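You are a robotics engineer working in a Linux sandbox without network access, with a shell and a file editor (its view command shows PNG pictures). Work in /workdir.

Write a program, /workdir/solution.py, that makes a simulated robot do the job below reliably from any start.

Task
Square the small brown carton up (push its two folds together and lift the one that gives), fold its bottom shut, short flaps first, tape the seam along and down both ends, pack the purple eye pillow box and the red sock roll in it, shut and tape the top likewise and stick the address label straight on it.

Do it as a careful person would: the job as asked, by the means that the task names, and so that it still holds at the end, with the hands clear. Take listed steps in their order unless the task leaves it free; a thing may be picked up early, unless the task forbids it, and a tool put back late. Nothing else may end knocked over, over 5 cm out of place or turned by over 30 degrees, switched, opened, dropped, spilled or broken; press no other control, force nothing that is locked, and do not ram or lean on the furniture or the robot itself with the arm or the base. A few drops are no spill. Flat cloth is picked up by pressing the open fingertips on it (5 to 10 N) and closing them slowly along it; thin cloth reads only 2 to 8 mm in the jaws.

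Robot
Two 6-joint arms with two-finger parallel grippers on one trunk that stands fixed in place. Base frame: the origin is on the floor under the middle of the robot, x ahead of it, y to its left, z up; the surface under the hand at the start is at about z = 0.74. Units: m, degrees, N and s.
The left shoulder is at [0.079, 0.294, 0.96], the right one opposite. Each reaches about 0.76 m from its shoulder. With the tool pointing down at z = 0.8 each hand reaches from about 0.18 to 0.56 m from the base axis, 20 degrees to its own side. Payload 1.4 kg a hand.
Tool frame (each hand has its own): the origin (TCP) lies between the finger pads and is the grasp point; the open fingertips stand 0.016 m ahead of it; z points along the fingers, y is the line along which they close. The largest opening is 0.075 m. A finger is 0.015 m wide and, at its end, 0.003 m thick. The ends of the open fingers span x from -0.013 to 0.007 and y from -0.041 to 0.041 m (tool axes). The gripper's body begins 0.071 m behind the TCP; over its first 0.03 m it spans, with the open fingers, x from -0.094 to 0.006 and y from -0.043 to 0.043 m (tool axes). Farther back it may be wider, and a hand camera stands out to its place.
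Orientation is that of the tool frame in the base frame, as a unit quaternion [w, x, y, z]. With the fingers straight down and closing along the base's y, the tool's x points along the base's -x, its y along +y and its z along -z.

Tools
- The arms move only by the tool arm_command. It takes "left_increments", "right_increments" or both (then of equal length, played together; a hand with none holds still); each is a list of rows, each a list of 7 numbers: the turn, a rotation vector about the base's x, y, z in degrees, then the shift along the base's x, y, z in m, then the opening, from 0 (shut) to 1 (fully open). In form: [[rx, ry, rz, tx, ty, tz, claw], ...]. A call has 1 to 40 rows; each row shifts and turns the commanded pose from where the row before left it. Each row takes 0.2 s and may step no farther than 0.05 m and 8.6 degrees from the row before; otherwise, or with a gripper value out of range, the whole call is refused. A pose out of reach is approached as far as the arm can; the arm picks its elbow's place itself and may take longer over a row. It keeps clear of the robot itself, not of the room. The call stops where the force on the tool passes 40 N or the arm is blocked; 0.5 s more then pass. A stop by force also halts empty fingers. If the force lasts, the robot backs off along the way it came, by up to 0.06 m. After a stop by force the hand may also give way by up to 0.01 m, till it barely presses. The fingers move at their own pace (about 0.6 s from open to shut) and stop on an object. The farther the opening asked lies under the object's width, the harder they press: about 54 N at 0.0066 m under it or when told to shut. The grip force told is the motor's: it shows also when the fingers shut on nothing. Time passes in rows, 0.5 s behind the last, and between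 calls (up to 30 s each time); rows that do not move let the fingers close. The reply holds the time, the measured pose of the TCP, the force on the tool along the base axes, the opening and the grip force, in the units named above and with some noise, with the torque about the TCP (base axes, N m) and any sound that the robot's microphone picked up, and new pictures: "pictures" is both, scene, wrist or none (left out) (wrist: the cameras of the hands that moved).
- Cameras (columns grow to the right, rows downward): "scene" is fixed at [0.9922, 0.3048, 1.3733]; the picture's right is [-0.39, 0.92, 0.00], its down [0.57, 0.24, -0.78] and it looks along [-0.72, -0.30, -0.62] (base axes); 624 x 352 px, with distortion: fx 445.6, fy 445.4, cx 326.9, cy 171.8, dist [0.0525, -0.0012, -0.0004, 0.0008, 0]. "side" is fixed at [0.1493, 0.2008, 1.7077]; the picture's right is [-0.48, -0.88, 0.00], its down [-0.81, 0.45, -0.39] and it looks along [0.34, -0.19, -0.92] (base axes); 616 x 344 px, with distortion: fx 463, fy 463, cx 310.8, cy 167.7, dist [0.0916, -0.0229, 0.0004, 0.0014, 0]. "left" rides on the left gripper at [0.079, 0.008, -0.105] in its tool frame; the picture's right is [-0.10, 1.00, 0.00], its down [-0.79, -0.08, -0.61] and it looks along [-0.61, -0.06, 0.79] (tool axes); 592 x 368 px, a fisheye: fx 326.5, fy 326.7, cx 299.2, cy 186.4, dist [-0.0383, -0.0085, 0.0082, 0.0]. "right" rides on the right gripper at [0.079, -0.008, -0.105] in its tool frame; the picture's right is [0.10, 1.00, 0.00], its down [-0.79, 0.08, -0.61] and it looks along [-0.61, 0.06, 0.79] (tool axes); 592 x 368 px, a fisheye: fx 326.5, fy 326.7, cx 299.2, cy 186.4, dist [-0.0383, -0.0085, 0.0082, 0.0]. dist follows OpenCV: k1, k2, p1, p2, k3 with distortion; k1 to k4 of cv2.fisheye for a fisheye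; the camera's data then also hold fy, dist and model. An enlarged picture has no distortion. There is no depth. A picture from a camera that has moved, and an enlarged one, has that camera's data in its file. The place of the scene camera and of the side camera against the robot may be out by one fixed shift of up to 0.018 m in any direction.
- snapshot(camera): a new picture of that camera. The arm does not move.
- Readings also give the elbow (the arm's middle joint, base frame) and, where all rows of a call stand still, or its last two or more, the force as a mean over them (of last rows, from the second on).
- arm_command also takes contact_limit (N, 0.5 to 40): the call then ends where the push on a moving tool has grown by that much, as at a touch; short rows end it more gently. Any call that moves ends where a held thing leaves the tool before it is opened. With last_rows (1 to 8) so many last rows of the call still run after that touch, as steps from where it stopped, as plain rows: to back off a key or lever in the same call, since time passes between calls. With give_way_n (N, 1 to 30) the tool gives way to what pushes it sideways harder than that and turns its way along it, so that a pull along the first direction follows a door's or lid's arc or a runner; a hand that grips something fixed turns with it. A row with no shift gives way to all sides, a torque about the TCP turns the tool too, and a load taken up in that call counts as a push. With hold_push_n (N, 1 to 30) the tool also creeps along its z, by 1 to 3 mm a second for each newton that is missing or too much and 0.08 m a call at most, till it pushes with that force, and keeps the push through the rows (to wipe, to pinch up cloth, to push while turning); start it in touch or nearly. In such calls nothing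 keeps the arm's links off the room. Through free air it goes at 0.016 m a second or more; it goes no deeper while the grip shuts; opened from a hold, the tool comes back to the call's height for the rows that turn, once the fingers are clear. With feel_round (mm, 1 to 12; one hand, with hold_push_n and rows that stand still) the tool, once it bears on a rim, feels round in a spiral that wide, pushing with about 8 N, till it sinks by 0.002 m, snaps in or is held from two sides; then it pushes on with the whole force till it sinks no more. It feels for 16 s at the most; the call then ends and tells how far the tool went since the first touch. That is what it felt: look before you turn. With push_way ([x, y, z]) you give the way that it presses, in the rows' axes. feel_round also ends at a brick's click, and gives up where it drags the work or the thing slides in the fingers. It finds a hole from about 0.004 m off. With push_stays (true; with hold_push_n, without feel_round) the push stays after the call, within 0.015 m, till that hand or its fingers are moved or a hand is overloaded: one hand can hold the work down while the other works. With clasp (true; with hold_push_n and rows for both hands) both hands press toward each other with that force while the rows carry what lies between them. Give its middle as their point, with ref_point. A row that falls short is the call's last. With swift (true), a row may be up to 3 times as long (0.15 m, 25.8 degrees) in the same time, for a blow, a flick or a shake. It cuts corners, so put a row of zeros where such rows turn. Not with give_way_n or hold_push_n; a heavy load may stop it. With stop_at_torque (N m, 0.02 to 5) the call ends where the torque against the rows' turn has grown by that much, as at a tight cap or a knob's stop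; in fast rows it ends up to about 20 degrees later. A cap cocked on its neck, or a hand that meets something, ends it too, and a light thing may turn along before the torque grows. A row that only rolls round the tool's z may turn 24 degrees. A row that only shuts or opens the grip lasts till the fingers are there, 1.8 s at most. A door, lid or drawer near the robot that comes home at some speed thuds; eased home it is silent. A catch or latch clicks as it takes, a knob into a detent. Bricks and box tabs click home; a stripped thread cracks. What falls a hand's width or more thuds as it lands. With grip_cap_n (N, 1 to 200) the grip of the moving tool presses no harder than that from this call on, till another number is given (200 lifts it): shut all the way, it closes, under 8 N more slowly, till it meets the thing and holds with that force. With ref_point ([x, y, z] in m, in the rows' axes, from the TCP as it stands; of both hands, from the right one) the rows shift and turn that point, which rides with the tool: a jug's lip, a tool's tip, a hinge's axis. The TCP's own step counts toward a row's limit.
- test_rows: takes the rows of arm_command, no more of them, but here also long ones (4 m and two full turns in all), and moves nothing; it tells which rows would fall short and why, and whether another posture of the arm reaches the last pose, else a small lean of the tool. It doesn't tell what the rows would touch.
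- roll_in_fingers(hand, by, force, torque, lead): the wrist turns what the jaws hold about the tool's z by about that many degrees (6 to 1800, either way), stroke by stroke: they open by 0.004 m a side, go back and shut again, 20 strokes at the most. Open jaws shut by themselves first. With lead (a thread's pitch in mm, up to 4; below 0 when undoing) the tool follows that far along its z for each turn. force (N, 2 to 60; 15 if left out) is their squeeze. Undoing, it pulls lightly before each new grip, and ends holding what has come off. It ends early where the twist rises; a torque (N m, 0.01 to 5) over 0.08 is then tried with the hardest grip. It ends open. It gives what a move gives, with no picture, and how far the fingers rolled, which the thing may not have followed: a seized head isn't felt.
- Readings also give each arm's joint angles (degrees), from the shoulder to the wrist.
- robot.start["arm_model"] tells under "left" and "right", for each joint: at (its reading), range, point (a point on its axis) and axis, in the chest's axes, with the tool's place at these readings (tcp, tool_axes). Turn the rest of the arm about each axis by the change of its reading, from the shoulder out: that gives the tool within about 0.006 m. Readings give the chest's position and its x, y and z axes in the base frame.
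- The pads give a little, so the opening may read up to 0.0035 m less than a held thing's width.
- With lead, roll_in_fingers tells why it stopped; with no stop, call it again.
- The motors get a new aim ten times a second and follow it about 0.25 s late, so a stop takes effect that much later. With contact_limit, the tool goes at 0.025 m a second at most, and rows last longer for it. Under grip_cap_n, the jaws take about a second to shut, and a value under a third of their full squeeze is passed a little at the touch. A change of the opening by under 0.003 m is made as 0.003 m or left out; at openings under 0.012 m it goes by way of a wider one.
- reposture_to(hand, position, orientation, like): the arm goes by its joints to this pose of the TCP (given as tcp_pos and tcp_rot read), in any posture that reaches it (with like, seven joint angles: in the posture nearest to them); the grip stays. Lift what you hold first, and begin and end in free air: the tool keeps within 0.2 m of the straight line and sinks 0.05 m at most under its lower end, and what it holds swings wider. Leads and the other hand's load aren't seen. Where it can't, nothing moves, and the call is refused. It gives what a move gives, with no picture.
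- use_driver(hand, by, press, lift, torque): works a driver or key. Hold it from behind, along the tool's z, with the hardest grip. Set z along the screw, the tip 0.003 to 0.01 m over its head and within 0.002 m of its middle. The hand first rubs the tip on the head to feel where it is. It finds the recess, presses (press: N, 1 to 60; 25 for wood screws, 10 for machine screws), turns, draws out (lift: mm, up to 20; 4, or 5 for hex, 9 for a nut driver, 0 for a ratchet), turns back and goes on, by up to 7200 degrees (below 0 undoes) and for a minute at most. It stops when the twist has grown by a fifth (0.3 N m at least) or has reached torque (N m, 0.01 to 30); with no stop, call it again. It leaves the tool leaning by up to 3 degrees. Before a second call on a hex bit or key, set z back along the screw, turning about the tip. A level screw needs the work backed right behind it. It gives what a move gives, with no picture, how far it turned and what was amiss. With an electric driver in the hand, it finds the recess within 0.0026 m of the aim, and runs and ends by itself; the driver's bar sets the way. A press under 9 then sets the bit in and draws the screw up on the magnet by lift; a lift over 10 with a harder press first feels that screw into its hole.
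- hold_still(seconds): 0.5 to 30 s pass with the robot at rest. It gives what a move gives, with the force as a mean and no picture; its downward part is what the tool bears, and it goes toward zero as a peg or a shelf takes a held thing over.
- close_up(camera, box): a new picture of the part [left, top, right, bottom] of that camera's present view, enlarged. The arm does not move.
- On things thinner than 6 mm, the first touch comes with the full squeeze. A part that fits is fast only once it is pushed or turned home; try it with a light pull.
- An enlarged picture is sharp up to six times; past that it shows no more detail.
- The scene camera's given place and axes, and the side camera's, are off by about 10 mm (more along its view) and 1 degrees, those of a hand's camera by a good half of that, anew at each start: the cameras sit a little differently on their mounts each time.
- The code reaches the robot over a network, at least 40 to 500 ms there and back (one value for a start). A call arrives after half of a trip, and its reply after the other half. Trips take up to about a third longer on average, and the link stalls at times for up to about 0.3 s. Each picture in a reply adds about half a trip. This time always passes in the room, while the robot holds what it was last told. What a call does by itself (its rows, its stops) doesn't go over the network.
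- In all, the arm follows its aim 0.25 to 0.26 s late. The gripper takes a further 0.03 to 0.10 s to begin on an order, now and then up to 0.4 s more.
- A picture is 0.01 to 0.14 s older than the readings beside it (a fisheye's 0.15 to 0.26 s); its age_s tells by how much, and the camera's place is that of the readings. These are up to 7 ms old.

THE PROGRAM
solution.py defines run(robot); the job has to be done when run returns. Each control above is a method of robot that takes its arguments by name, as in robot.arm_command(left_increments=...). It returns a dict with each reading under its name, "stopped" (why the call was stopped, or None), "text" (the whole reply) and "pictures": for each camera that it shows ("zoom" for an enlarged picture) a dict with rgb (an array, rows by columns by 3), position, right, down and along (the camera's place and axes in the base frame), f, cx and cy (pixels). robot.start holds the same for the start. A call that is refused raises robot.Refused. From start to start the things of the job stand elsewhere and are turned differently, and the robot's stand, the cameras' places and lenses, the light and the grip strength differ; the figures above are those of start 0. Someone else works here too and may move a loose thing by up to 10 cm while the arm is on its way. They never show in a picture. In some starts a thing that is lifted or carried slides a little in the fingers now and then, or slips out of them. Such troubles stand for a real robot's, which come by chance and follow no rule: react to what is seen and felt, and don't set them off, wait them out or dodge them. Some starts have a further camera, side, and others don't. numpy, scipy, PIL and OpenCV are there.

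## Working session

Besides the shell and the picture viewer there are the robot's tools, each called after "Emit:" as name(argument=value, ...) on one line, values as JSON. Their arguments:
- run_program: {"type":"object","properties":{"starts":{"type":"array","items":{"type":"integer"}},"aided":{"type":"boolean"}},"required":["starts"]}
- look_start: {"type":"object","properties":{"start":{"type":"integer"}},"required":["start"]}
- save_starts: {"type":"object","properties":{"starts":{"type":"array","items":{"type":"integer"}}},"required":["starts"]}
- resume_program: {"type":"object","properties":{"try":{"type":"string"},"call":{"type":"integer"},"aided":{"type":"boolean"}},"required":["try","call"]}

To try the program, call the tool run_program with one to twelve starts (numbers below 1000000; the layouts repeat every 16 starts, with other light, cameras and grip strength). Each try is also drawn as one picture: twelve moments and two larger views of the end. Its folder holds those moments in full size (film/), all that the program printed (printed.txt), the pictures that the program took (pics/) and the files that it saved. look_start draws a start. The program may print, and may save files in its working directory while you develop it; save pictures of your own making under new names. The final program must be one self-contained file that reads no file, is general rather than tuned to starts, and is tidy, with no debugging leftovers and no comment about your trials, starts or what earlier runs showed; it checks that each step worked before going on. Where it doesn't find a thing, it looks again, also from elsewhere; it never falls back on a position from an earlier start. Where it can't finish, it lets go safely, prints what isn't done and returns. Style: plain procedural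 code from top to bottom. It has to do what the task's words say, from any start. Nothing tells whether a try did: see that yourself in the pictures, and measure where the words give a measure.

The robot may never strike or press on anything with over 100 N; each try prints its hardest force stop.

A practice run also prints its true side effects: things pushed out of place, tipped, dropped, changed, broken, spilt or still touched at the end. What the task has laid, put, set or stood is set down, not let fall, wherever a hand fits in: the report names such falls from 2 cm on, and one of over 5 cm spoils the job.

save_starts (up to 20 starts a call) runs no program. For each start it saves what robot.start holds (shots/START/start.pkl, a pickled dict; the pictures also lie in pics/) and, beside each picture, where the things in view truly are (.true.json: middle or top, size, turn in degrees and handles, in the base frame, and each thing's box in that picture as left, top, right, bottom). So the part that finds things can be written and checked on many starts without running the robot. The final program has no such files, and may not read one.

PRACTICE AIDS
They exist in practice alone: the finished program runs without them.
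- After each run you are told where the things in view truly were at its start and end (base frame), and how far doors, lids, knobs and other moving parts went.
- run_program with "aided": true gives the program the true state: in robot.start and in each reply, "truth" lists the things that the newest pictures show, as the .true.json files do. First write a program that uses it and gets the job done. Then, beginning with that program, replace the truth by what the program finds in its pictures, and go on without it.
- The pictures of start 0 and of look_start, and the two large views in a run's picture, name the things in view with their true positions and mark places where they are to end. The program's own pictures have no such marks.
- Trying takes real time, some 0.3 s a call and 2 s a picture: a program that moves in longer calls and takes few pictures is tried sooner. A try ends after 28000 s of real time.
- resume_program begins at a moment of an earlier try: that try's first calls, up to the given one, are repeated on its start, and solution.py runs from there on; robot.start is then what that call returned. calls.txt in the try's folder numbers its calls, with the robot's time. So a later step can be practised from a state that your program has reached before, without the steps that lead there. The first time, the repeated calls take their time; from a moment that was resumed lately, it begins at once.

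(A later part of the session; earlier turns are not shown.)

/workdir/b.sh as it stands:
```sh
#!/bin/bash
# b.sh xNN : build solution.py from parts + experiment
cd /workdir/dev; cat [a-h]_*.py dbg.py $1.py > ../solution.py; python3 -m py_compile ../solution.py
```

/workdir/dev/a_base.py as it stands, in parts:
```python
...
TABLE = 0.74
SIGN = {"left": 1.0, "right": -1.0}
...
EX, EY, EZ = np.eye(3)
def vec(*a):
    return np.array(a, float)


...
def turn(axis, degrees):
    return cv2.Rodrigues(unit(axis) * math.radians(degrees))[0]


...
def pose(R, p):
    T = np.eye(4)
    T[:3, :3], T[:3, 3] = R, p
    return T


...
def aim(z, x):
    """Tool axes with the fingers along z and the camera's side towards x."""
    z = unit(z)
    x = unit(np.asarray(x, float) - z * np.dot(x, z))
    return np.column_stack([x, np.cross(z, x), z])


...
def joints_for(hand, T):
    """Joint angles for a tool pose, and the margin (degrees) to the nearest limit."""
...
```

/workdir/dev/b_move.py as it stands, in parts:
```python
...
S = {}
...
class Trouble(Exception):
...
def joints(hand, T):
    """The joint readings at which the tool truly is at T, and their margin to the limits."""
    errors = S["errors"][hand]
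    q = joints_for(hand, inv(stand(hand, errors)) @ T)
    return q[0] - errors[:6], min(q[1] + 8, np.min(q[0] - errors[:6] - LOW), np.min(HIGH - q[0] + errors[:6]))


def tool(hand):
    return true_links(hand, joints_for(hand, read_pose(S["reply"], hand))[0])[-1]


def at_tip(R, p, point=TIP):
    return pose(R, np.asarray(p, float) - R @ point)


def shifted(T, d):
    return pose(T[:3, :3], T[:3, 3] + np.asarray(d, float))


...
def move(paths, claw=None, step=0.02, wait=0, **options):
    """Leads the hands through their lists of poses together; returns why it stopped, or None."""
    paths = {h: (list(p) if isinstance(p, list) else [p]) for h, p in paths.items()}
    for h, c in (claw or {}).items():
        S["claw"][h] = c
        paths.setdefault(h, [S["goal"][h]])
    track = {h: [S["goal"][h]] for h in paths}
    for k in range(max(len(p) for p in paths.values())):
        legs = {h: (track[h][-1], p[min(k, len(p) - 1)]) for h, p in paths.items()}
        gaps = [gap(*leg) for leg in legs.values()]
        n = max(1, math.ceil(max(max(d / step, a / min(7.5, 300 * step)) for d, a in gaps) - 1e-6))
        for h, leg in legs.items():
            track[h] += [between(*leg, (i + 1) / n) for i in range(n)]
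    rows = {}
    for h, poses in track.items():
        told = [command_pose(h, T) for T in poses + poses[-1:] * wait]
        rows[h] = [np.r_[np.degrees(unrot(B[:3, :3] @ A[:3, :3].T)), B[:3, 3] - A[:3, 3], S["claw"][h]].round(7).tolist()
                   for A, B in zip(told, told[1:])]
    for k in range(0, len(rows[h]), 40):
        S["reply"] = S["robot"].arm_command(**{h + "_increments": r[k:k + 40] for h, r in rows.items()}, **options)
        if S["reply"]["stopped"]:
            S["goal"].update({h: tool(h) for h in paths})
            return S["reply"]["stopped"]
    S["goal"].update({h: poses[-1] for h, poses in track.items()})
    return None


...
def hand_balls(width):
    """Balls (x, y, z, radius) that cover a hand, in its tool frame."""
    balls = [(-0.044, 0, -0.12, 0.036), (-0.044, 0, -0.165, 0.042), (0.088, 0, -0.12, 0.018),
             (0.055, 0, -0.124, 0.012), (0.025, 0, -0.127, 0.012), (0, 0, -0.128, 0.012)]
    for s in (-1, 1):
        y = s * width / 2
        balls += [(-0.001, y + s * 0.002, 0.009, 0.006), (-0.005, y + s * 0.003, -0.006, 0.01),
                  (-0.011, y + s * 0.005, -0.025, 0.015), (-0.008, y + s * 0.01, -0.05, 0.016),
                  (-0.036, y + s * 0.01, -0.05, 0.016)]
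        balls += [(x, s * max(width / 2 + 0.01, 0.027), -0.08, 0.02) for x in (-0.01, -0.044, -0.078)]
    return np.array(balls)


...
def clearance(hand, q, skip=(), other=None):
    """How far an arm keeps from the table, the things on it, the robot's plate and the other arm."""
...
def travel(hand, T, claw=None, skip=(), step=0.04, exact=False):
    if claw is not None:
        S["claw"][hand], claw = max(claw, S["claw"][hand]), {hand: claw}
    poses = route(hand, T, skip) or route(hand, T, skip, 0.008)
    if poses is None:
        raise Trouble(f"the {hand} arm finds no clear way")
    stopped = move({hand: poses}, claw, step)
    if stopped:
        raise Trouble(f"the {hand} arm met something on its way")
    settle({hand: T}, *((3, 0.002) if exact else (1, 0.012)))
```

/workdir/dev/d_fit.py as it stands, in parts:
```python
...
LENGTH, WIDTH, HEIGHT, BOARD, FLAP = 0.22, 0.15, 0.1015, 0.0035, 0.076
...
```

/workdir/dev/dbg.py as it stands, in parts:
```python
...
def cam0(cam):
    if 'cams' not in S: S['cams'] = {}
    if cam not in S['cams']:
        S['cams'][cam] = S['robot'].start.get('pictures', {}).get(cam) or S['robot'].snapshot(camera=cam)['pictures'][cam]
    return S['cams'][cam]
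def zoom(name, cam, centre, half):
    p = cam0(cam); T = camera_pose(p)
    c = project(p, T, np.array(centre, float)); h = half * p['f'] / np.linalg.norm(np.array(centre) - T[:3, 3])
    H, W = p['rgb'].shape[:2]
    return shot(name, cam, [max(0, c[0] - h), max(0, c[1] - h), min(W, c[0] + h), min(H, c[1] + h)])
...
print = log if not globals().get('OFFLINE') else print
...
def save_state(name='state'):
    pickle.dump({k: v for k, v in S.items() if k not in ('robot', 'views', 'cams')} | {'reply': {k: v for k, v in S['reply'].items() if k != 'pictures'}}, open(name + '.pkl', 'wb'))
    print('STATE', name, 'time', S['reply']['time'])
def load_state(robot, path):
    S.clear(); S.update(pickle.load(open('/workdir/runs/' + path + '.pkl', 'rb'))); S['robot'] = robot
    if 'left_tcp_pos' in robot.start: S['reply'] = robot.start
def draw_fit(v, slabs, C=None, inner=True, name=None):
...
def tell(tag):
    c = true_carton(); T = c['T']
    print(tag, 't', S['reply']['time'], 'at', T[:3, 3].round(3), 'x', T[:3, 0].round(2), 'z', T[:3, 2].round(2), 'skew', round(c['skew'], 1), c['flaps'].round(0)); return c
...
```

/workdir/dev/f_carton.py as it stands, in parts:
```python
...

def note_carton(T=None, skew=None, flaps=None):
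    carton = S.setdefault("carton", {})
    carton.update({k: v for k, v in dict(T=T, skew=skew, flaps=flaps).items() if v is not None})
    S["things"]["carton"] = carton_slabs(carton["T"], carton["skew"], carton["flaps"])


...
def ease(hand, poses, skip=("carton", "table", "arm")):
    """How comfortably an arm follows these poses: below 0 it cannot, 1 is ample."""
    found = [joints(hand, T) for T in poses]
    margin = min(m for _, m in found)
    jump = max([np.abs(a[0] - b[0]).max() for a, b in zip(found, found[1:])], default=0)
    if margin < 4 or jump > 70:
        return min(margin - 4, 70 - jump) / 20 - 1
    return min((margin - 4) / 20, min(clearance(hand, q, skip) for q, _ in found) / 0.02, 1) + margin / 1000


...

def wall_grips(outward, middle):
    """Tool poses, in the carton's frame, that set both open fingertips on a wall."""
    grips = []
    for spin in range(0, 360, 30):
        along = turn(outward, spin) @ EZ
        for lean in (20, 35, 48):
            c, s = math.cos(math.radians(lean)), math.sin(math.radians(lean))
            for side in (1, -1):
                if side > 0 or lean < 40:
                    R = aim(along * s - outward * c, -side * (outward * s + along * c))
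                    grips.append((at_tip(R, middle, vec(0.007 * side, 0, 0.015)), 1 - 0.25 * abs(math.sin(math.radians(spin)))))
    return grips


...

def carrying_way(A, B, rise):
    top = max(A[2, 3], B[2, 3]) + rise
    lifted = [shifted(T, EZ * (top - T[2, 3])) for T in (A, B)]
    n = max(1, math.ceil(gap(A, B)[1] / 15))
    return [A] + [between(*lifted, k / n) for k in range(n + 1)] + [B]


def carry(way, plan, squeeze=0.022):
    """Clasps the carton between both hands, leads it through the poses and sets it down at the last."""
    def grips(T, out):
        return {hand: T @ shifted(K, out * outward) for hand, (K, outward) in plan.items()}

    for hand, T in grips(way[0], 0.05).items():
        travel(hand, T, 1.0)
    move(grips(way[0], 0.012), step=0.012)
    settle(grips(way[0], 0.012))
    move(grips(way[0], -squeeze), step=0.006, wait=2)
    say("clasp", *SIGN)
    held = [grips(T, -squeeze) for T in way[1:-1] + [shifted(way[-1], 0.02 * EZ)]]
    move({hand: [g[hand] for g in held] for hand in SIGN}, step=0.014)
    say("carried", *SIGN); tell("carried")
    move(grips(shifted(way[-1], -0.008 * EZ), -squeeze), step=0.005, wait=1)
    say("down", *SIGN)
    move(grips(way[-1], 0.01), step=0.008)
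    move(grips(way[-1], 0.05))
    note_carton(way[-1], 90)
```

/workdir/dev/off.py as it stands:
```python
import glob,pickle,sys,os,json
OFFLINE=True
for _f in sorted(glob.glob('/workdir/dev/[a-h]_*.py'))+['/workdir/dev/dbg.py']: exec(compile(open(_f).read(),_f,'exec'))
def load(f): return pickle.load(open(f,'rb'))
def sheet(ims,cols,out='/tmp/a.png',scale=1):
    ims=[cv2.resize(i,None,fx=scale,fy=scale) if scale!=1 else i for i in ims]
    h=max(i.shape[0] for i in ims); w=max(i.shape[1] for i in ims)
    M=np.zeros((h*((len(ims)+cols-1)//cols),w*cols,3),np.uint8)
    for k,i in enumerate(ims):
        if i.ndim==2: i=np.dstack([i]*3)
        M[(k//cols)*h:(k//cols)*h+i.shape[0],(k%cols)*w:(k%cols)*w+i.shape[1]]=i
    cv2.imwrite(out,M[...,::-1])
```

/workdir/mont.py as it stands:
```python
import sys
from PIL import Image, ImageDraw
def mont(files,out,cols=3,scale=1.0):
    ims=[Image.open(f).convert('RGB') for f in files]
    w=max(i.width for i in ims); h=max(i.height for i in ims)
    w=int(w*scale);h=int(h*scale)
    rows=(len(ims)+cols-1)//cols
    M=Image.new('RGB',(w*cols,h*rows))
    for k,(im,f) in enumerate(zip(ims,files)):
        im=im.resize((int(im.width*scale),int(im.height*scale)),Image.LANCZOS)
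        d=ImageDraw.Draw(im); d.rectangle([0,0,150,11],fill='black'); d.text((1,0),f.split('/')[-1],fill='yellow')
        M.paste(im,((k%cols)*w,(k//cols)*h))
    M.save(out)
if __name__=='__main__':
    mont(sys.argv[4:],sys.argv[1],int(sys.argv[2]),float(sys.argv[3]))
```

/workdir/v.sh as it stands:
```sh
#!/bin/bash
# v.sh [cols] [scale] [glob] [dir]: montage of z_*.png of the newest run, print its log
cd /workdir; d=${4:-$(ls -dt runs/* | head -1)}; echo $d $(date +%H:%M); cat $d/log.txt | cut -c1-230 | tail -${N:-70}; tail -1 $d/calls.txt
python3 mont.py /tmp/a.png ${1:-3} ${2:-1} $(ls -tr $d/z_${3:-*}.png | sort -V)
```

View /tmp/a.png

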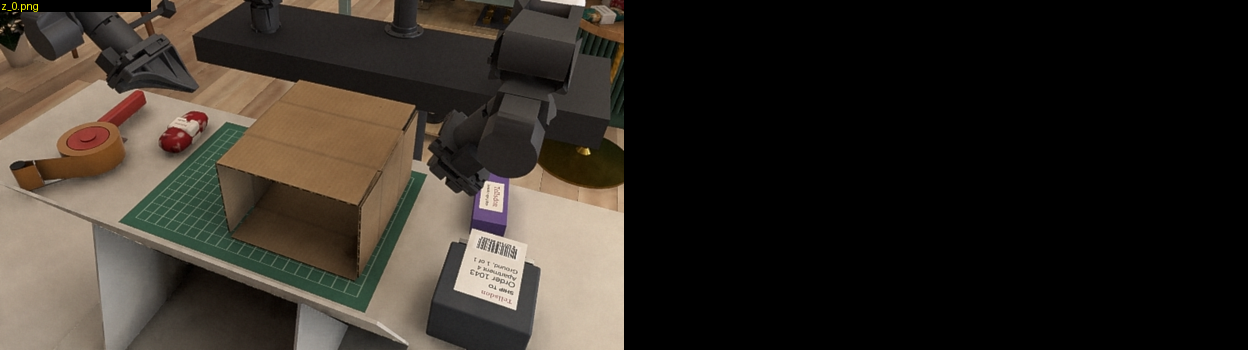

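```bash
cd /workdir; tail -22 runs/019_start0/calls.txt | cut -c1-200; ls runs/019_start0 runs/019_start0/film; python3 mont.py /tmp/a.png 3 1 $(ls runs/019_start0/film/* | tail -6)
```

```text
53 107.9 s arm_command
54 110.8 s arm_command
55 119.5 s arm_command
56 122.6 s arm_command
57 127.7 s arm_command
58 129.0 s arm_command
59 129.2 s snapshot
60 129.5 s snapshot
61 129.7 s close_up
62 136.3 s arm_command
63 139.9 s arm_command
64 141.0 s arm_command
65 142.5 s arm_command
66 143.9 s arm_command
67 144.8 s arm_command
68 145.7 s arm_command
69 146.6 s arm_command
70 147.5 s arm_command
71 147.7 s snapshot
72 147.9 s snapshot
73 148.9 s arm_command
74 149.8 s arm_command
runs/019_start0:
calls.txt
film
film.png
log.txt
pics
printed.txt
solution.py
state.pkl
z_0.pkl
z_0.png

runs/019_start0/film:
00_76s.png
01_81s.png
02_81s.png
03_94s.png
04_99s.png
05_108s.png
06_120s.png
07_128s.png
08_129s.png
09_144s.png
10_148s.png
11_150s.png
```

View /tmp/a.png

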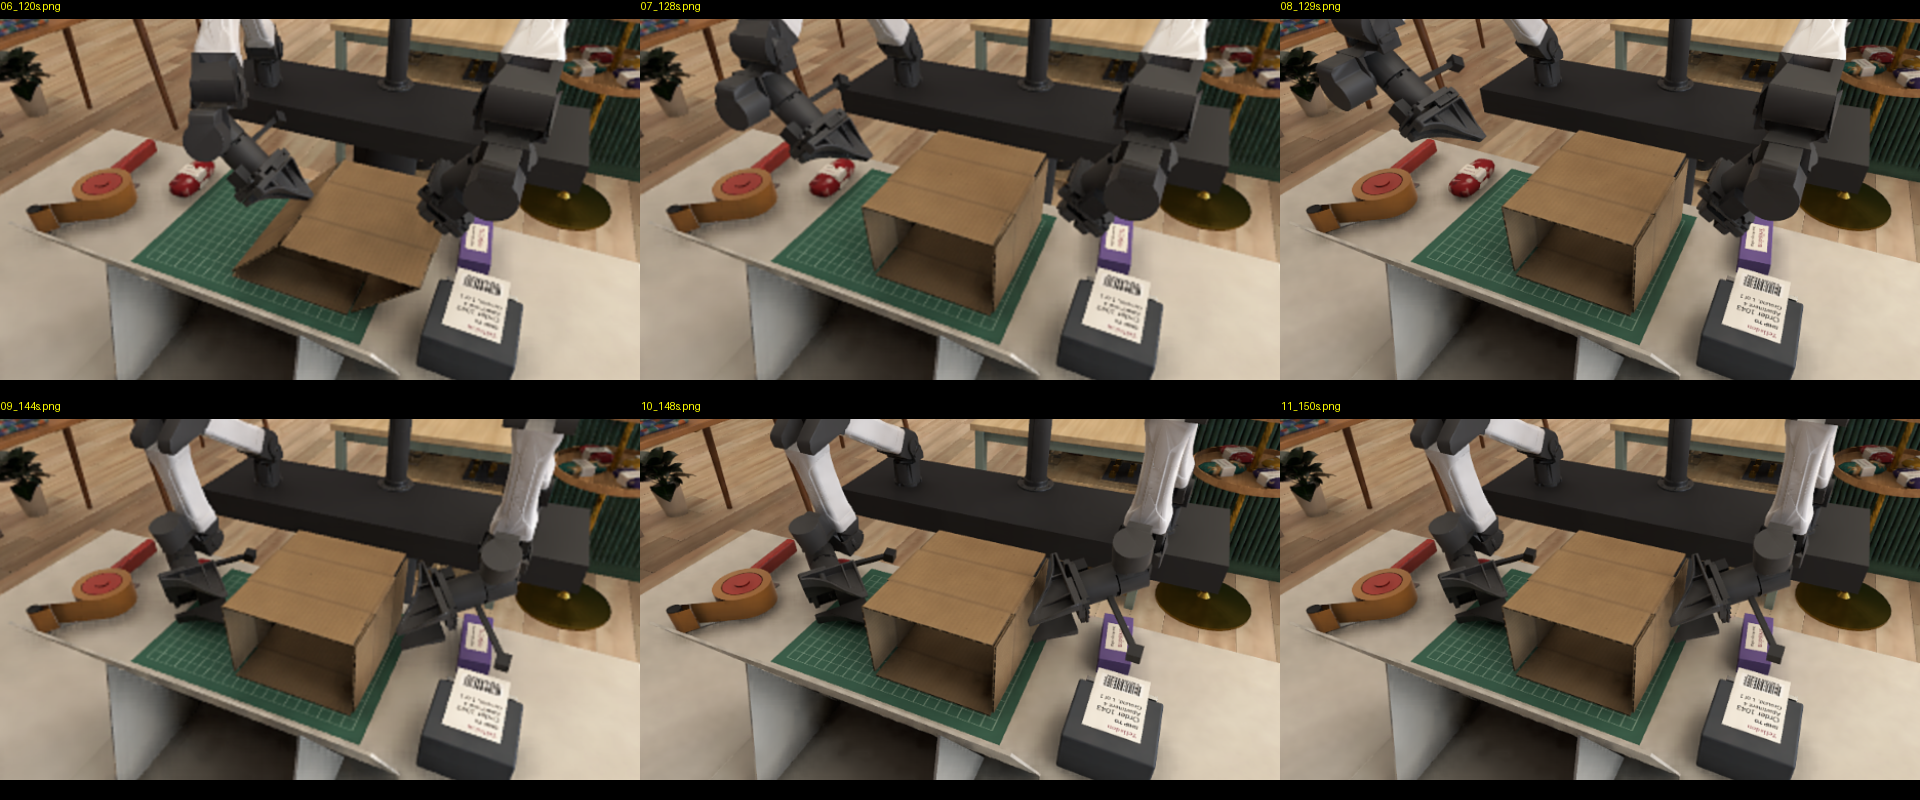

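```bash
cd /workdir; cat > dev/t12.py <<'EOF'
from off import *
class R_: start={}
load_state(R_,'019_start0/state')
S['errors']={h:np.zeros(18) for h in SIGN}
def grip(outward,spin,lean,side):
    along=turn(outward,spin)@EZ; c,s=math.cos(math.radians(lean)),math.sin(math.radians(lean))
    return at_tip(aim(along*s-outward*c,-side*(outward*s+along*c)),outward*(LENGTH/2+BOARD),vec(0.007*side,0,0.015))
def best(way,hand):
    outward=EX*SIGN[hand]*np.sign(way[0][1,0]); out=[]
    for spin in range(0,360,10):
        for lean in (10,20,30,40,50,60):
            for side in (1,-1):
                K=grip(outward,spin,lean,side)
                m=99
                for T in (way[0],way[-1],way[len(way)//2]):
                    m=min(m,joints_for(hand,T@K)[1])
                    if m<-20: break
                out.append((round(m),spin,lean,side))
    return sorted(out,reverse=True)[:3]
for x0,x1,y in ((0.36,0.36,0),(0.44,0.36,0),(0.44,0.44,0),(0.5,0.42,0),(0.52,0.5,0),(0.44,0.42,0.1)):
  for yaw0,yaw1 in ((0,0),(0,25),(20,20),(-20,0)):
    A=pose(turn(EZ,yaw0)@np.column_stack([EY,EZ,EX]),(x0,y,TABLE+0.0785))
    B=pose(turn(EZ,yaw1)@np.column_stack([EY,EX,-EZ]),(x1,y,TABLE+HEIGHT/2+FLAP))
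    way=carrying_way(A,B,0.045)
    print(x0,x1,y,yaw0,yaw1,best(way,'left'),best(way,'right'))
EOF
cd dev; python3 t12.py
```

```text
0.36 0.36 0 0 0 [(20, 40, 30, 1), (18, 40, 20, 1), (16, 50, 20, 1)] [(20, 320, 30, 1), (18, 320, 20, 1), (16, 310, 20, 1)]
0.36 0.36 0 0 25 [(21, 60, 50, -1), (17, 60, 40, -1), (17, 50, 60, -1)] [(-9, 340, 30, 1), (-14, 340, 20, 1), (-15, 350, 20, 1)]
0.36 0.36 0 20 20 [(14, 50, 60, -1), (13, 40, 60, -1), (12, 60, 50, -1)] [(10, 350, 30, 1), (5, 350, 40, 1), (4, 340, 50, 1)]
0.36 0.36 0 -20 0 [(23, 30, 40, 1), (21, 30, 50, 1), (21, 20, 40, 1)] [(10, 330, 60, -1), (3, 340, 60, -1), (2, 320, 50, -1)]
0.44 0.36 0 0 0 [(25, 30, 30, 1), (21, 30, 40, 1), (20, 40, 30, 1)] [(25, 330, 30, 1), (21, 330, 40, 1), (20, 320, 30, 1)]
0.44 0.36 0 0 25 [(28, 50, 50, -1), (26, 40, 60, -1), (26, 40, 40, -1)] [(-3, 350, 30, 1), (-3, 340, 60, 1), (-4, 340, 50, 1)]
0.44 0.36 0 20 20 [(24, 40, 60, -1), (22, 50, 50, -1), (21, 30, 60, -1)] [(14, 350, 40, 1), (12, 350, 50, 1), (10, 350, 30, 1)]
0.44 0.36 0 -20 0 [(23, 30, 40, 1), (21, 30, 50, 1), (21, 20, 50, 1)] [(10, 330, 60, -1), (9, 330, 50, -1), (8, 320, 40, -1)]
0.44 0.44 0 0 0 [(18, 30, 30, 1), (18, 30, 20, 1), (16, 20, 20, 1)] [(18, 330, 30, 1), (18, 330, 20, 1), (16, 340, 20, 1)]
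0.44 0.44 0 0 25 [(26, 40, 40, -1), (25, 40, 50, -1), (23, 40, 30, -1)] [(-20, 230, 50, -1), (-21, 350, 60, 1), (-21, 350, 30, -1)]
0.44 0.44 0 20 20 [(21, 30, 60, -1), (18, 40, 50, -1), (17, 50, 40, -1)] [(0, 0, 40, 1), (-1, 0, 30, 1), (-4, 350, 60, 1)]
0.44 0.44 0 -20 0 [(21, 20, 40, 1), (20, 20, 50, 1), (19, 10, 40, 1)] [(4, 340, 60, -1), (0, 330, 60, 1), (-1, 320, 40, 1)]
0.5 0.42 0 0 0 [(23, 20, 30, 1), (21, 30, 30, 1), (18, 30, 20, 1)] [(23, 340, 30, 1), (21, 330, 30, 1), (18, 340, 40, 1)]
0.5 0.42 0 0 25 [(34, 40, 50, -1), (29, 30, 60, -1), (28, 40, 40, -1)] [(-7, 350, 60, 1), (-9, 0, 40, 1), (-10, 350, 60, -1)]
0.5 0.42 0 20 20 [(28, 40, 50, -1), (27, 30, 60, -1), (24, 40, 40, -1)] [(12, 0, 40, 1), (6, 0, 50, 1), (6, 0, 30, 1)]
0.5 0.42 0 -20 0 [(22, 20, 50, 1), (22, 10, 50, 1), (21, 20, 40, 1)] [(10, 340, 60, -1), (8, 330, 50, 1), (8, 330, 40, -1)]
0.52 0.5 0 0 0 [(18, 20, 30, 1), (18, 20, 20, 1), (18, 10, 20, 1)] [(18, 350, 20, 1), (18, 340, 30, 1), (18, 340, 20, 1)]
0.52 0.5 0 0 25 [(29, 30, 50, -1), (28, 40, 40, -1), (28, 30, 40, -1)] [(-21, 210, 10, 1), (-21, 20, 10, -1), (-21, 0, 60, -1)]
0.52 0.5 0 20 20 [(27, 40, 40, -1), (21, 30, 50, -1), (17, 50, 30, -1)] [(-6, 10, 50, 1), (-11, 10, 60, 1), (-15, 20, 40, 1)]
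0.52 0.5 0 -20 0 [(23, 10, 50, 1), (20, 10, 40, -1), (19, 10, 40, 1)] [(5, 330, 20, 1), (3, 330, 30, 1), (0, 340, 10, 1)]
0.44 0.42 0.1 0 0 [(12, 10, 30, 1), (11, 20, 50, 1), (11, 20, 40, 1)] [(21, 320, 30, -1), (15, 330, 40, -1), (14, 320, 20, -1)]
0.44 0.42 0.1 0 25 [(21, 40, 40, -1), (21, 30, 40, -1), (17, 60, 30, 1)] [(-12, 0, 30, 1), (-13, 10, 20, 1), (-15, 0, 20, 1)]
0.44 0.42 0.1 20 20 [(18, 50, 30, 1), (17, 50, 20, 1), (16, 40, 30, 1)] [(11, 0, 20, 1), (10, 350, 30, 1), (9, 350, 40, 1)]
0.44 0.42 0.1 -20 0 [(16, 10, 50, 1), (13, 10, 60, 1), (11, 20, 50, 1)] [(14, 340, 60, -1), (12, 330, 40, -1), (11, 340, 50, -1)]
```

```bash
cd /workdir; python3 - <<'EOF'
import re
p='dev/f_carton.py'; s=open(p).read()
a=s.index('def wall_grips'); b=s.index('def carrying_way')
s=s[:a]+'''def wall_grips(outward):
    """Tool poses, in the carton's frame, that set both open fingertips on the middle of a short wall."""
    grips = []
    for spin in range(0, 360, 10):
        along = turn(outward, spin) @ EZ
        for lean, side in ((20, 1), (30, 1), (40, 1), (48, 1), (20, -1), (32, -1)):
            c, s = math.cos(math.radians(lean)), math.sin(math.radians(lean))
            R = aim(along * s - outward * c, -side * (outward * s + along * c))
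            K = at_tip(R, outward * (LENGTH / 2 + BOARD), vec(0.007 * side, 0, 0.015))
            grips.append((K, 1 - 0.6 * math.sin(math.radians(spin)) ** 2))
    return grips


def plan_carry(way):
    """The best grips on the two short walls for leading the carton through these poses, and their ease."""
    plan, worst = {}, 2
    for hand in SIGN:
        outward = EX * SIGN[hand] * np.sign(way[0][1, 0])
        options = [(30, K, worth) for K, worth in wall_grips(outward)]
        for T in (way[0], way[-2], way[1], way[-1]):
            options = [(min(m, joints(hand, T @ shifted(K, -0.015 * outward))[1]), K, worth) for m, K, worth in options]
            options = [o for o in options if o[0] > 5]
        best = (-1, None)
        for _, K, worth in sorted(options, key=lambda o: -(min(o[0], 24) - 4) * o[2])[:12]:
            clear = shifted(K, 0.035 * outward)
            rating = worth * ease(hand, [way[0] @ clear] + [T @ K for T in way] + [way[-1] @ clear], ("carton", "arm"))
            best = max(best, (rating, K), key=lambda o: o[0])
        plan[hand], worst = (best[1], outward), min(worst, best[0])
    return plan, worst


'''+s[b:]
s=s.replace('grips(way[0], 0.05)','grips(way[0], 0.035)').replace('grips(way[-1], 0.05)','grips(way[-1], 0.035)')
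open(p,'w').write(s)
p='dev/dbg.py'; s=open(p).read()
s+='''class Spy:
    def __init__(s, robot): s.r = robot; s.start = robot.start; s.Refused = getattr(robot, 'Refused', None); s.n = 0
    def __getattr__(s, k):
        f = getattr(s.r, k)
        def g(**a):
            out = f(**a); s.n += 1
            odd = [l for l in out['text'].split('\\n') if l.strip() and not l.startswith(('time:', 'left_', 'right_', 'chest '))]
            if odd and k not in ('snapshot', 'close_up'): print('  !', s.n, out.get('time'), ' | '.join(odd)[:300])
            return out
        return g
'''
s=s.replace("S['robot'] = robot\n","S['robot'] = Spy(robot)\n")
open(p,'w').write(s)
EOF
cat > dev/x13.py <<'EOF'
def run(robot):
    load_state(robot,'019_start0/state'); cam0('scene'); c=S['carton']
    A=c['T']; B=pose(np.column_stack([EY,EX,-EZ]),(0.40,0.0,TABLE+HEIGHT/2+FLAP))
    way=carrying_way(A,B,0.045); t=time.time(); plan,e=plan_carry(way); print([K[:3,2] for K,_ in plan.values()],e,time.time()-t)
    if e<0: return
    carry(way,plan); c=tell('flipped'); note_carton(**c)
    zoom(1,'scene',c['T'][:3,3],0.3); save_state('flipped')
EOF
./b.sh x13
```

```text
(no output)
```

Emit:
resume_program(try="019_start0", call=61, aided=true)

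```text
start 0: the program ran to its end; ended at 165 s after 18 calls; force stops 2, the hardest at 44 N; side effects: mail carton left top is still touched; picture: runs/020_start0/film.png
truly, at the start (base frame, m): small brown carton middle [0.44, 0.015, 0.742], turned -90.0 degrees; purple eye pillow box middle [0.338, 0.28, 0.758], turned -84.0 degrees; small brown carton inside top [0.395, 0.015, 0.818], turned -90.0 degrees; red sock roll middle [0.37, -0.32, 0.76], turned -86.0 degrees; address label middle [0.52, 0.305, 0.815], turned -90.0 degrees; small brown carton back bottom flap middle [0.351, -0.135, 0.751], turned to 0.0 degrees (shut 90.0, open 0.0); small brown carton back wall middle [0.44, -0.135, 0.751], turned to 178.0 degrees (shut 90.0, open 0.0); small brown carton front bottom flap middle [0.351, 0.015, 0.742], turned to 0.0 degrees (shut 90.0, open 0.0); small brown carton left bottom flap middle [0.355, 0.05, 0.748], turned to 0.0 degrees (shut 90.0, open 0.0); small brown carton left wall middle [0.44, 0.05, 0.748], turned to 2.0 degrees (shut 90.0, open 0.0); label feeder middle [0.546, 0.305, 0.777], turned -90.0 degrees; small brown carton back top flap middle [0.529, -0.135, 0.751], turned to 0.0 degrees (shut 90.0, open 0.0); small brown carton right top flap middle [0.525, -0.17, 0.744], turned to -0.0 degrees (shut 90.0, open 0.0); small brown carton left top flap middle [0.525, 0.05, 0.748], turned to 0.0 degrees (shut 90.0, open 0.0); small brown carton front top flap middle [0.529, 0.015, 0.742], turned to 0.0 degrees (shut 90.0, open 0.0); red tape gun middle [0.459, -0.448, 0.769], turned 5.0 degrees
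truly, at the end (base frame, m): small brown carton middle [0.359, 0.039, 0.746], turned -98.0 degrees; purple eye pillow box middle [0.338, 0.28, 0.758], turned -84.0 degrees; red sock roll middle [0.37, -0.32, 0.76], turned -86.0 degrees; address label middle [0.52, 0.305, 0.815], turned -90.0 degrees; small brown carton left wall middle [0.383, 0.154, 0.823], turned to 94.0 degrees (shut 90.0, open 0.0); small brown carton left top flap middle [0.467, 0.141, 0.815], turned to 0.4 degrees (shut 90.0, open 0.0); small brown carton right top flap middle [0.434, -0.079, 0.815], turned to 1.3 degrees (shut 90.0, open 0.0); small brown carton right wall middle [0.351, -0.067, 0.823], turned to 94.0 degrees (shut 90.0, open 0.0); small brown carton back wall middle [0.374, 0.048, 0.899], turned to 86.0 degrees (shut 90.0, open 0.0); small brown carton back top flap middle [0.462, 0.035, 0.89], turned to 1.2 degrees (shut 90.0, open 0.0); small brown carton left bottom flap middle [0.3, 0.166, 0.83], turned to 0.0 degrees (shut 90.0, open 0.0); small brown carton back bottom flap middle [0.287, 0.06, 0.907], turned to 0.0 degrees (shut 90.0, open 0.0); small brown carton right bottom flap middle [0.267, -0.055, 0.83], turned to -0.0 degrees (shut 90.0, open 0.0); small brown carton front top flap middle [0.447, 0.026, 0.742], turned to 5.2 degrees (shut 90.0, open 0.0); label feeder middle [0.546, 0.305, 0.777], turned -90.0 degrees; small brown carton front bottom flap middle [0.272, 0.052, 0.755], turned to 0.5 degrees (shut 90.0, open 0.0)
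truly, parts that move: small brown carton back bottom flap turns from 90 (shut) to 0 (open) degrees: 0 at the start, 0 to 0 on the way, 0 at the end; small brown carton back wall turns from 90 (shut) to 0 (open) degrees: 178 at the start, 45.7 to 178 on the way, 86 at the end; small brown carton front bottom flap turns from 90 (shut) to 0 (open) degrees: 0 at the start, 0 to 0.5 on the way, 0.5 at the end; small brown carton left bottom flap turns from 90 (shut) to 0 (open) degrees: 0 at the start, 0 to 0 on the way, 0 at the end; small brown carton left wall turns from 90 (shut) to 0 (open) degrees: 2 at the start, 2 to 134.3 on the way, 94 at the end; small brown carton back top flap turns from 90 (shut) to 0 (open) degrees: 0 at the start, 0 to 1.2 on the way, 1.2 at the end; small brown carton right top flap turns from 90 (shut) to 0 (open) degrees: -0 at the start, -0 to 1.4 on the way, 1.3 at the end; small brown carton left top flap turns from 90 (shut) to 0 (open) degrees: 0 at the start, -0.7 to 1.5 on the way, 0.4 at the end
```

```bash
cd /workdir; ./v.sh 2 1; python3 mont.py /tmp/a.png 4 0.7 $(ls $(ls -dt runs/* | head -1)/film/* | tail -8)
```

```text
runs/020_start0 21:20
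[array([-0.866 , -0.171 ,  0.4698]), array([ 0.866, -0.25 ,  0.433])] 0.32336628337263745 0.11893987655639648
  ! 2 135.4 left joints allow a turn about the tool's z of: [200.0, -30.0]
  ! 3 137.0 left joints allow a turn about the tool's z of: [150.0, -30.0] | stops so far: 1, the hardest at 44 N | stopped in row 4 (left hand): the force on the tool passed its limit at 44 N (the readings are from after the stop
  ! 4 139.7 right joints allow a turn about the tool's z of: [30.0, -210.0] | stops so far: 1, the hardest at 44 N
  ! 5 141.8 left joints allow a turn about the tool's z of: [210.0, -30.0] | right joints allow a turn about the tool's z of: [20.0, -200.0] | stops so far: 1, the hardest at 44 N
  ! 6 143.4 left joints allow a turn about the tool's z of: [140.0, -30.0] | right joints allow a turn about the tool's z of: [20.0, -200.0] | stops so far: 2, the hardest at 44 N | stopped in row 3 (left hand): the force on the t
  ! 7 145.0 left joints allow a turn about the tool's z of: [210.0, -30.0] | right joints allow a turn about the tool's z of: [20.0, -210.0] | stops so far: 2, the hardest at 44 N
  ! 8 147.1 left joints allow a turn about the tool's z of: [140.0, -30.0] | right joints allow a turn about the tool's z of: [20.0, -210.0] | stops so far: 3, the hardest at 44 N | stopped in row 4 (left hand): the arm was blocke
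  ! 9 150.6 left joints allow a turn about the tool's z of: [190.0, -20.0] | right joints allow a turn about the tool's z of: [20.0, -200.0] | stops so far: 3, the hardest at 44 N
clasp l t 150.6 p [0.473  0.1576 0.8709] err [38.9 28.7 51.7] 19.1 F [-7.4, 12.8, 18.7] w 0.0731 m 3 
clasp r t 150.6 p [ 0.434  -0.0945  0.8199] err [ 0.9 -7.3  0.4] 0.7 F [-2.5, -4.9, 2.1] w 0.0745 m 15 
  ! 10 158.7 left joints allow a turn about the tool's z of: [230.0, -10.0] | right joints allow a turn about the tool's z of: [20.0, -220.0] | stops so far: 3, the hardest at 44 N
carried l t 158.7 p [0.4103 0.1054 0.9056] err [ 9.8 -2.6 17.5] 4.0 F [-1.7, 0.1, 5.6] w 0.0748 m 19 
carried r t 158.7 p [ 0.4008 -0.1106  0.8876] err [ 0.1 -2.6 -0.4] 1.5 F [-1.5, -0.1, 1.9] w 0.0745 m 22 
carried t 158.7 at [0.365 0.067 0.85 ] x [ 0.16  0.94 -0.3 ] z [ 0.98 -0.18 -0.04] skew 56.4 [ 0.  0.  0. -0.  2.  1.  1.  1.]
  ! 13 161.4 left joints allow a turn about the tool's z of: [230.0, -10.0] | right joints allow a turn about the tool's z of: [20.0, -220.0] | stops so far: 3, the hardest at 44 N
down l t 161.4 p [0.4153 0.0997 0.8972] err [14.8 -8.3 37.1] 8.3 F [-1.2, -1.6, 9.9] w 0.0745 m 18 
down r t 161.4 p [ 0.4012 -0.1105  0.8606] err [ 0.5 -2.5  0.7] 1.5 F [-0.2, -0.6, 1.1] w 0.0745 m 22 
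  ! 14 163.1 left joints allow a turn about the tool's z of: [220.0, -20.0] | right joints allow a turn about the tool's z of: [30.0, -210.0] | stops so far: 3, the hardest at 44 N
  ! 15 164.2 left joints allow a turn about the tool's z of: [210.0, -30.0] | right joints allow a turn about the tool's z of: [30.0, -210.0] | stops so far: 3, the hardest at 44 N
flipped t 164.2 at [0.366 0.038 0.823] x [0.15 0.99 0.  ] z [ 0.99 -0.15 -0.09] skew 94.0 [ 0.  0.  0. -0.  5.  0.  1.  1.]
STATE flipped time 164.2
79 164.9 s close_up
```

View /tmp/a.png

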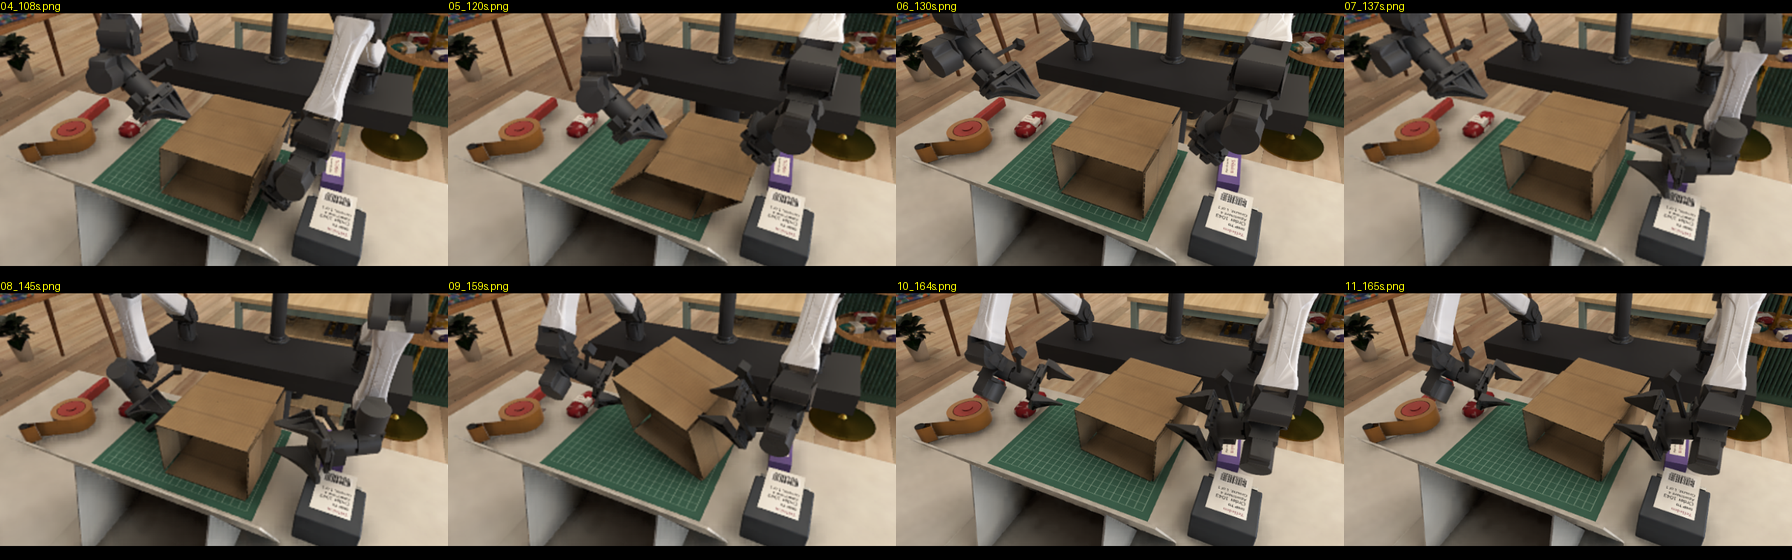

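```bash
cd /workdir; python3 - <<'EOF'
p='dev/f_carton.py'; s=open(p).read()
a=s.index('def wall_grips'); b=s.index('def carrying_way')
s=s[:a]+'''def wall_grips(outward, up):
    """Tool poses, in the carton's frame, that set both fingertips on a short wall, as far towards up as it allows."""
    grips = []
    for spin in range(0, 360, 10):
        along = turn(outward, spin) @ EZ
        free = vec(0, WIDTH / 2 - 0.016, HEIGHT / 2 - 0.019) - np.abs(np.cross(outward, along)) * (0.075 * CLASP / 2)
        middle = outward * (LENGTH / 2 + BOARD) + np.maximum(free, 0) * np.clip(up.round(), -1, 1)
        for lean, side in ((20, 1), (30, 1), (40, 1), (48, 1), (20, -1), (32, -1)):
            c, s = math.cos(math.radians(lean)), math.sin(math.radians(lean))
            R = aim(along * s - outward * c, -side * (outward * s + along * c))
            grips.append((at_tip(R, middle, vec(0.007 * side, 0, 0.015)), 1 - 0.3 * math.sin(math.radians(spin)) ** 2))
    return grips


def plan_carry(way):
    """The best grips on the two short walls for leading the carton through these poses, and their ease."""
    plan, worst, claws = {}, 2, dict(S["claw"])
    S["claw"].update(left=CLASP, right=CLASP)
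    for hand in SIGN:
        outward = EX * SIGN[hand] * np.sign(way[0][1, 0])
        options = [(30, K, worth) for K, worth in wall_grips(outward, way[0][2, :3] + way[-1][2, :3])]
        for T in (way[0], way[-2], way[1], way[-1]):
            options = [(min(m, joints(hand, T @ shifted(K, -0.015 * outward))[1]), K, worth) for m, K, worth in options]
            options = [o for o in options if o[0] > 5]
        best = (-1, None)
        for margin, K, worth in sorted(options, key=lambda o: -(min(o[0], 24) - 4) * o[2]):
            if (min(margin, 24) - 4) / 20 * worth > best[0]:
                clear = shifted(K, 0.03 * outward)
                poses = [way[0] @ clear] + [T @ K for T in way] + [way[-1] @ clear]
                best = max(best, (worth * ease(hand, poses, ("carton", "arm")), K), key=lambda o: o[0])
        plan[hand], worst = (best[1], outward), min(worst, best[0])
    S["claw"].update(claws)
    return plan, worst


'''+s[b:]
s=s.replace('0.035).items():\n        travel(hand, T, 1.0)','0.03).items():\n        travel(hand, T, CLASP)').replace('grips(way[-1], 0.035)','grips(way[-1], 0.03)')
s=s.replace('def note_carton','CLASP = 0.7\n\n\ndef note_carton')
s=s.replace("min(clearance(hand, q, skip) for q, _ in found) / 0.02","(min(clearance(hand, q, skip) for q, _ in found) - 0.005) / 0.02")
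open(p,'w').write(s)
p='dev/b_move.py'; s=open(p).read()
s=s.replace('''            S["goal"].update({h: tool(h) for h in paths})
            return S["reply"]["stopped"]
''','''            S["goal"].update({h: tool(h) for h in paths})
            if "contact_limit" not in options:
                raise Trouble("a move was stopped: " + S["reply"]["stopped"][:120])
            return S["reply"]["stopped"]
''')
s=s.replace('''    stopped = move({hand: poses}, claw, step)
    if stopped:
        raise Trouble(f"the {hand} arm met something on its way")
''','''    move({hand: poses}, claw, step)
''')
s=s.replace("balls += [(x, s * max(width / 2 + 0.01, 0.027), -0.08, 0.02) for x in (-0.01, -0.044, -0.078)]","balls += [(x, s * max(width / 2 + 0.012, 0.029), -0.08, 0.022) for x in (-0.008, -0.044, -0.08)]")
open(p,'w').write(s)
p='dev/dbg.py'; s=open(p).read()
s=s.replace("'right_', 'chest '))]","'right_', 'chest ', 'left joints', 'right joints', 'stops so far'))]")
open(p,'w').write(s)
EOF
./b.sh x13
```

```text
(no output)
```

Emit:
resume_program(try="019_start0", call=61, aided=true)

```text
start 0: the program ran to its end; ended at 158 s after 18 calls; force stops 0; side effects: mail carton front bottom is still touched; mail carton left bottom is still touched; picture: runs/021_start0/film.png
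truly, at the start (base frame, m): small brown carton middle [0.44, 0.015, 0.742], turned -90.0 degrees; purple eye pillow box middle [0.338, 0.28, 0.758], turned -84.0 degrees; small brown carton inside top [0.395, 0.015, 0.818], turned -90.0 degrees; red sock roll middle [0.37, -0.32, 0.76], turned -86.0 degrees; address label middle [0.52, 0.305, 0.815], turned -90.0 degrees; small brown carton back bottom flap middle [0.351, -0.135, 0.751], turned to 0.0 degrees (shut 90.0, open 0.0); small brown carton back wall middle [0.44, -0.135, 0.751], turned to 178.0 degrees (shut 90.0, open 0.0); small brown carton front bottom flap middle [0.351, 0.015, 0.742], turned to 0.0 degrees (shut 90.0, open 0.0); small brown carton left bottom flap middle [0.355, 0.05, 0.748], turned to 0.0 degrees (shut 90.0, open 0.0); small brown carton left wall middle [0.44, 0.05, 0.748], turned to 2.0 degrees (shut 90.0, open 0.0); label feeder middle [0.546, 0.305, 0.777], turned -90.0 degrees; small brown carton back top flap middle [0.529, -0.135, 0.751], turned to 0.0 degrees (shut 90.0, open 0.0); small brown carton right top flap middle [0.525, -0.17, 0.744], turned to -0.0 degrees (shut 90.0, open 0.0); small brown carton left top flap middle [0.525, 0.05, 0.748], turned to 0.0 degrees (shut 90.0, open 0.0); small brown carton front top flap middle [0.529, 0.015, 0.742], turned to 0.0 degrees (shut 90.0, open 0.0); red tape gun middle [0.459, -0.448, 0.769], turned 5.0 degrees
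truly, at the end (base frame, m): small brown carton middle [0.431, 0.038, 0.89], turned -112.0 degrees; purple eye pillow box middle [0.337, 0.283, 0.758], turned -81.0 degrees; small brown carton inside top [0.506, 0.022, 0.935], turned -112.0 degrees; red sock roll middle [0.37, -0.32, 0.76], turned -86.0 degrees; address label middle [0.52, 0.305, 0.815], turned -90.0 degrees; small brown carton right top flap middle [0.458, -0.105, 0.837], turned to 0.0 degrees (shut 90.0, open 0.0); small brown carton right wall middle [0.465, -0.084, 0.919], turned to 94.8 degrees (shut 90.0, open 0.0); small brown carton left bottom flap middle [0.551, 0.137, 0.943], turned to 0.4 degrees (shut 90.0, open 0.0); small brown carton front bottom flap middle [0.433, 0.063, 0.975], turned to -8.7 degrees (shut 90.0, open 0.0); small brown carton left wall middle [0.545, 0.116, 0.861], turned to 94.8 degrees (shut 90.0, open 0.0); small brown carton right bottom flap middle [0.471, -0.062, 1.001], turned to 1.4 degrees (shut 90.0, open 0.0); small brown carton front top flap middle [0.426, 0.016, 0.804], turned to 2.5 degrees (shut 90.0, open 0.0); small brown carton back bottom flap middle [0.585, 0.016, 0.976], turned to -0.0 degrees (shut 90.0, open 0.0); small brown carton left top flap middle [0.539, 0.096, 0.779], turned to -1.5 degrees (shut 90.0, open 0.0); small brown carton back top flap middle [0.572, -0.028, 0.804], turned to 0.4 degrees (shut 90.0, open 0.0); small brown carton back wall middle [0.578, -0.006, 0.89], turned to 85.2 degrees (shut 90.0, open 0.0)
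truly, parts that move: small brown carton back bottom flap turns from 90 (shut) to 0 (open) degrees: 0 at the start, 0 to 0 on the way, -0 at the end; small brown carton back wall turns from 90 (shut) to 0 (open) degrees: 178 at the start, 58.2 to 178 on the way, 85.2 at the end; small brown carton front bottom flap turns from 90 (shut) to 0 (open) degrees: 0 at the start, -12 to 0.3 on the way, -8.7 at the end; small brown carton left bottom flap turns from 90 (shut) to 0 (open) degrees: 0 at the start, -6.4 to 0.4 on the way, 0.4 at the end; small brown carton left wall turns from 90 (shut) to 0 (open) degrees: 2 at the start, 2 to 121.8 on the way, 94.8 at the end; small brown carton back top flap turns from 90 (shut) to 0 (open) degrees: 0 at the start, 0 to 10.4 on the way, 0.4 at the end; small brown carton right top flap turns from 90 (shut) to 0 (open) degrees: -0 at the start, -0 to -0 on the way, 0 at the end; small brown carton left top flap turns from 90 (shut) to 0 (open) degrees: 0 at the start, -3.2 to 1.3 on the way, -1.5 at the end
```

```bash
cd /workdir; ./v.sh 2 1; python3 mont.py /tmp/a.png 3 0.7 $(ls $(ls -dt runs/* | head -1)/film/* | tail -6)
```

```text
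runs/021_start0 21:21
[array([-0.866 , -0.171 ,  0.4698]), array([ 0.9397, -0.171 ,  0.2962])] 0.4321126304769005 0.07734918594360352
clasp l t 143.6 p [0.4142 0.1489 0.8433] err [  2.8  20.  -10.2] 8.2 F [0.4, 11.2, 1.3] w 0.053 m 17 
clasp r t 143.6 p [ 0.428  -0.1055  0.8534] err [ 11.1 -18.4  -0.9] 3.7 F [-0.9, -10.9, 3.2] w 0.0527 m 17 
carried l t 151.9 p [0.4377 0.1086 0.9511] err [ 2.9  0.6 40.2] 8.5 F [-5.2, 1.3, 10.1] w 0.0524 m 18 
carried r t 151.9 p [ 0.4351 -0.1077  0.9066] err [-0.5  0.3  2.5] 0.4 F [-4.5, 0.5, 1.7] w 0.0527 m 18 
carried t 151.9 at [ 0.463 -0.032  0.866] x [0.59 0.81 0.  ] z [-0.  0. -1.] skew 121.3 [-12.  -6.  -0.   2.  -3.  -1.   7.   0.]
down l t 154.6 p [0.4427 0.1061 0.9479] err [ 7.9 -1.9 65.1] 13.5 F [-5.6, 2.4, 15.6] w 0.0524 m 13 
down r t 154.6 p [ 0.4357 -0.108   0.8779] err [ 0.2 -0.1  1.8] 0.5 F [-0.6, -1.3, 2.6] w 0.0527 m 18 
flipped t 157.2 at [0.503 0.01  0.892] x [ 0.36  0.9  -0.26] z [-0.07 -0.25 -0.97] skew 94.8 [-9.  0. -0.  1.  2. -2.  0.  0.]
STATE flipped time 157.2
79 157.9 s close_up
```

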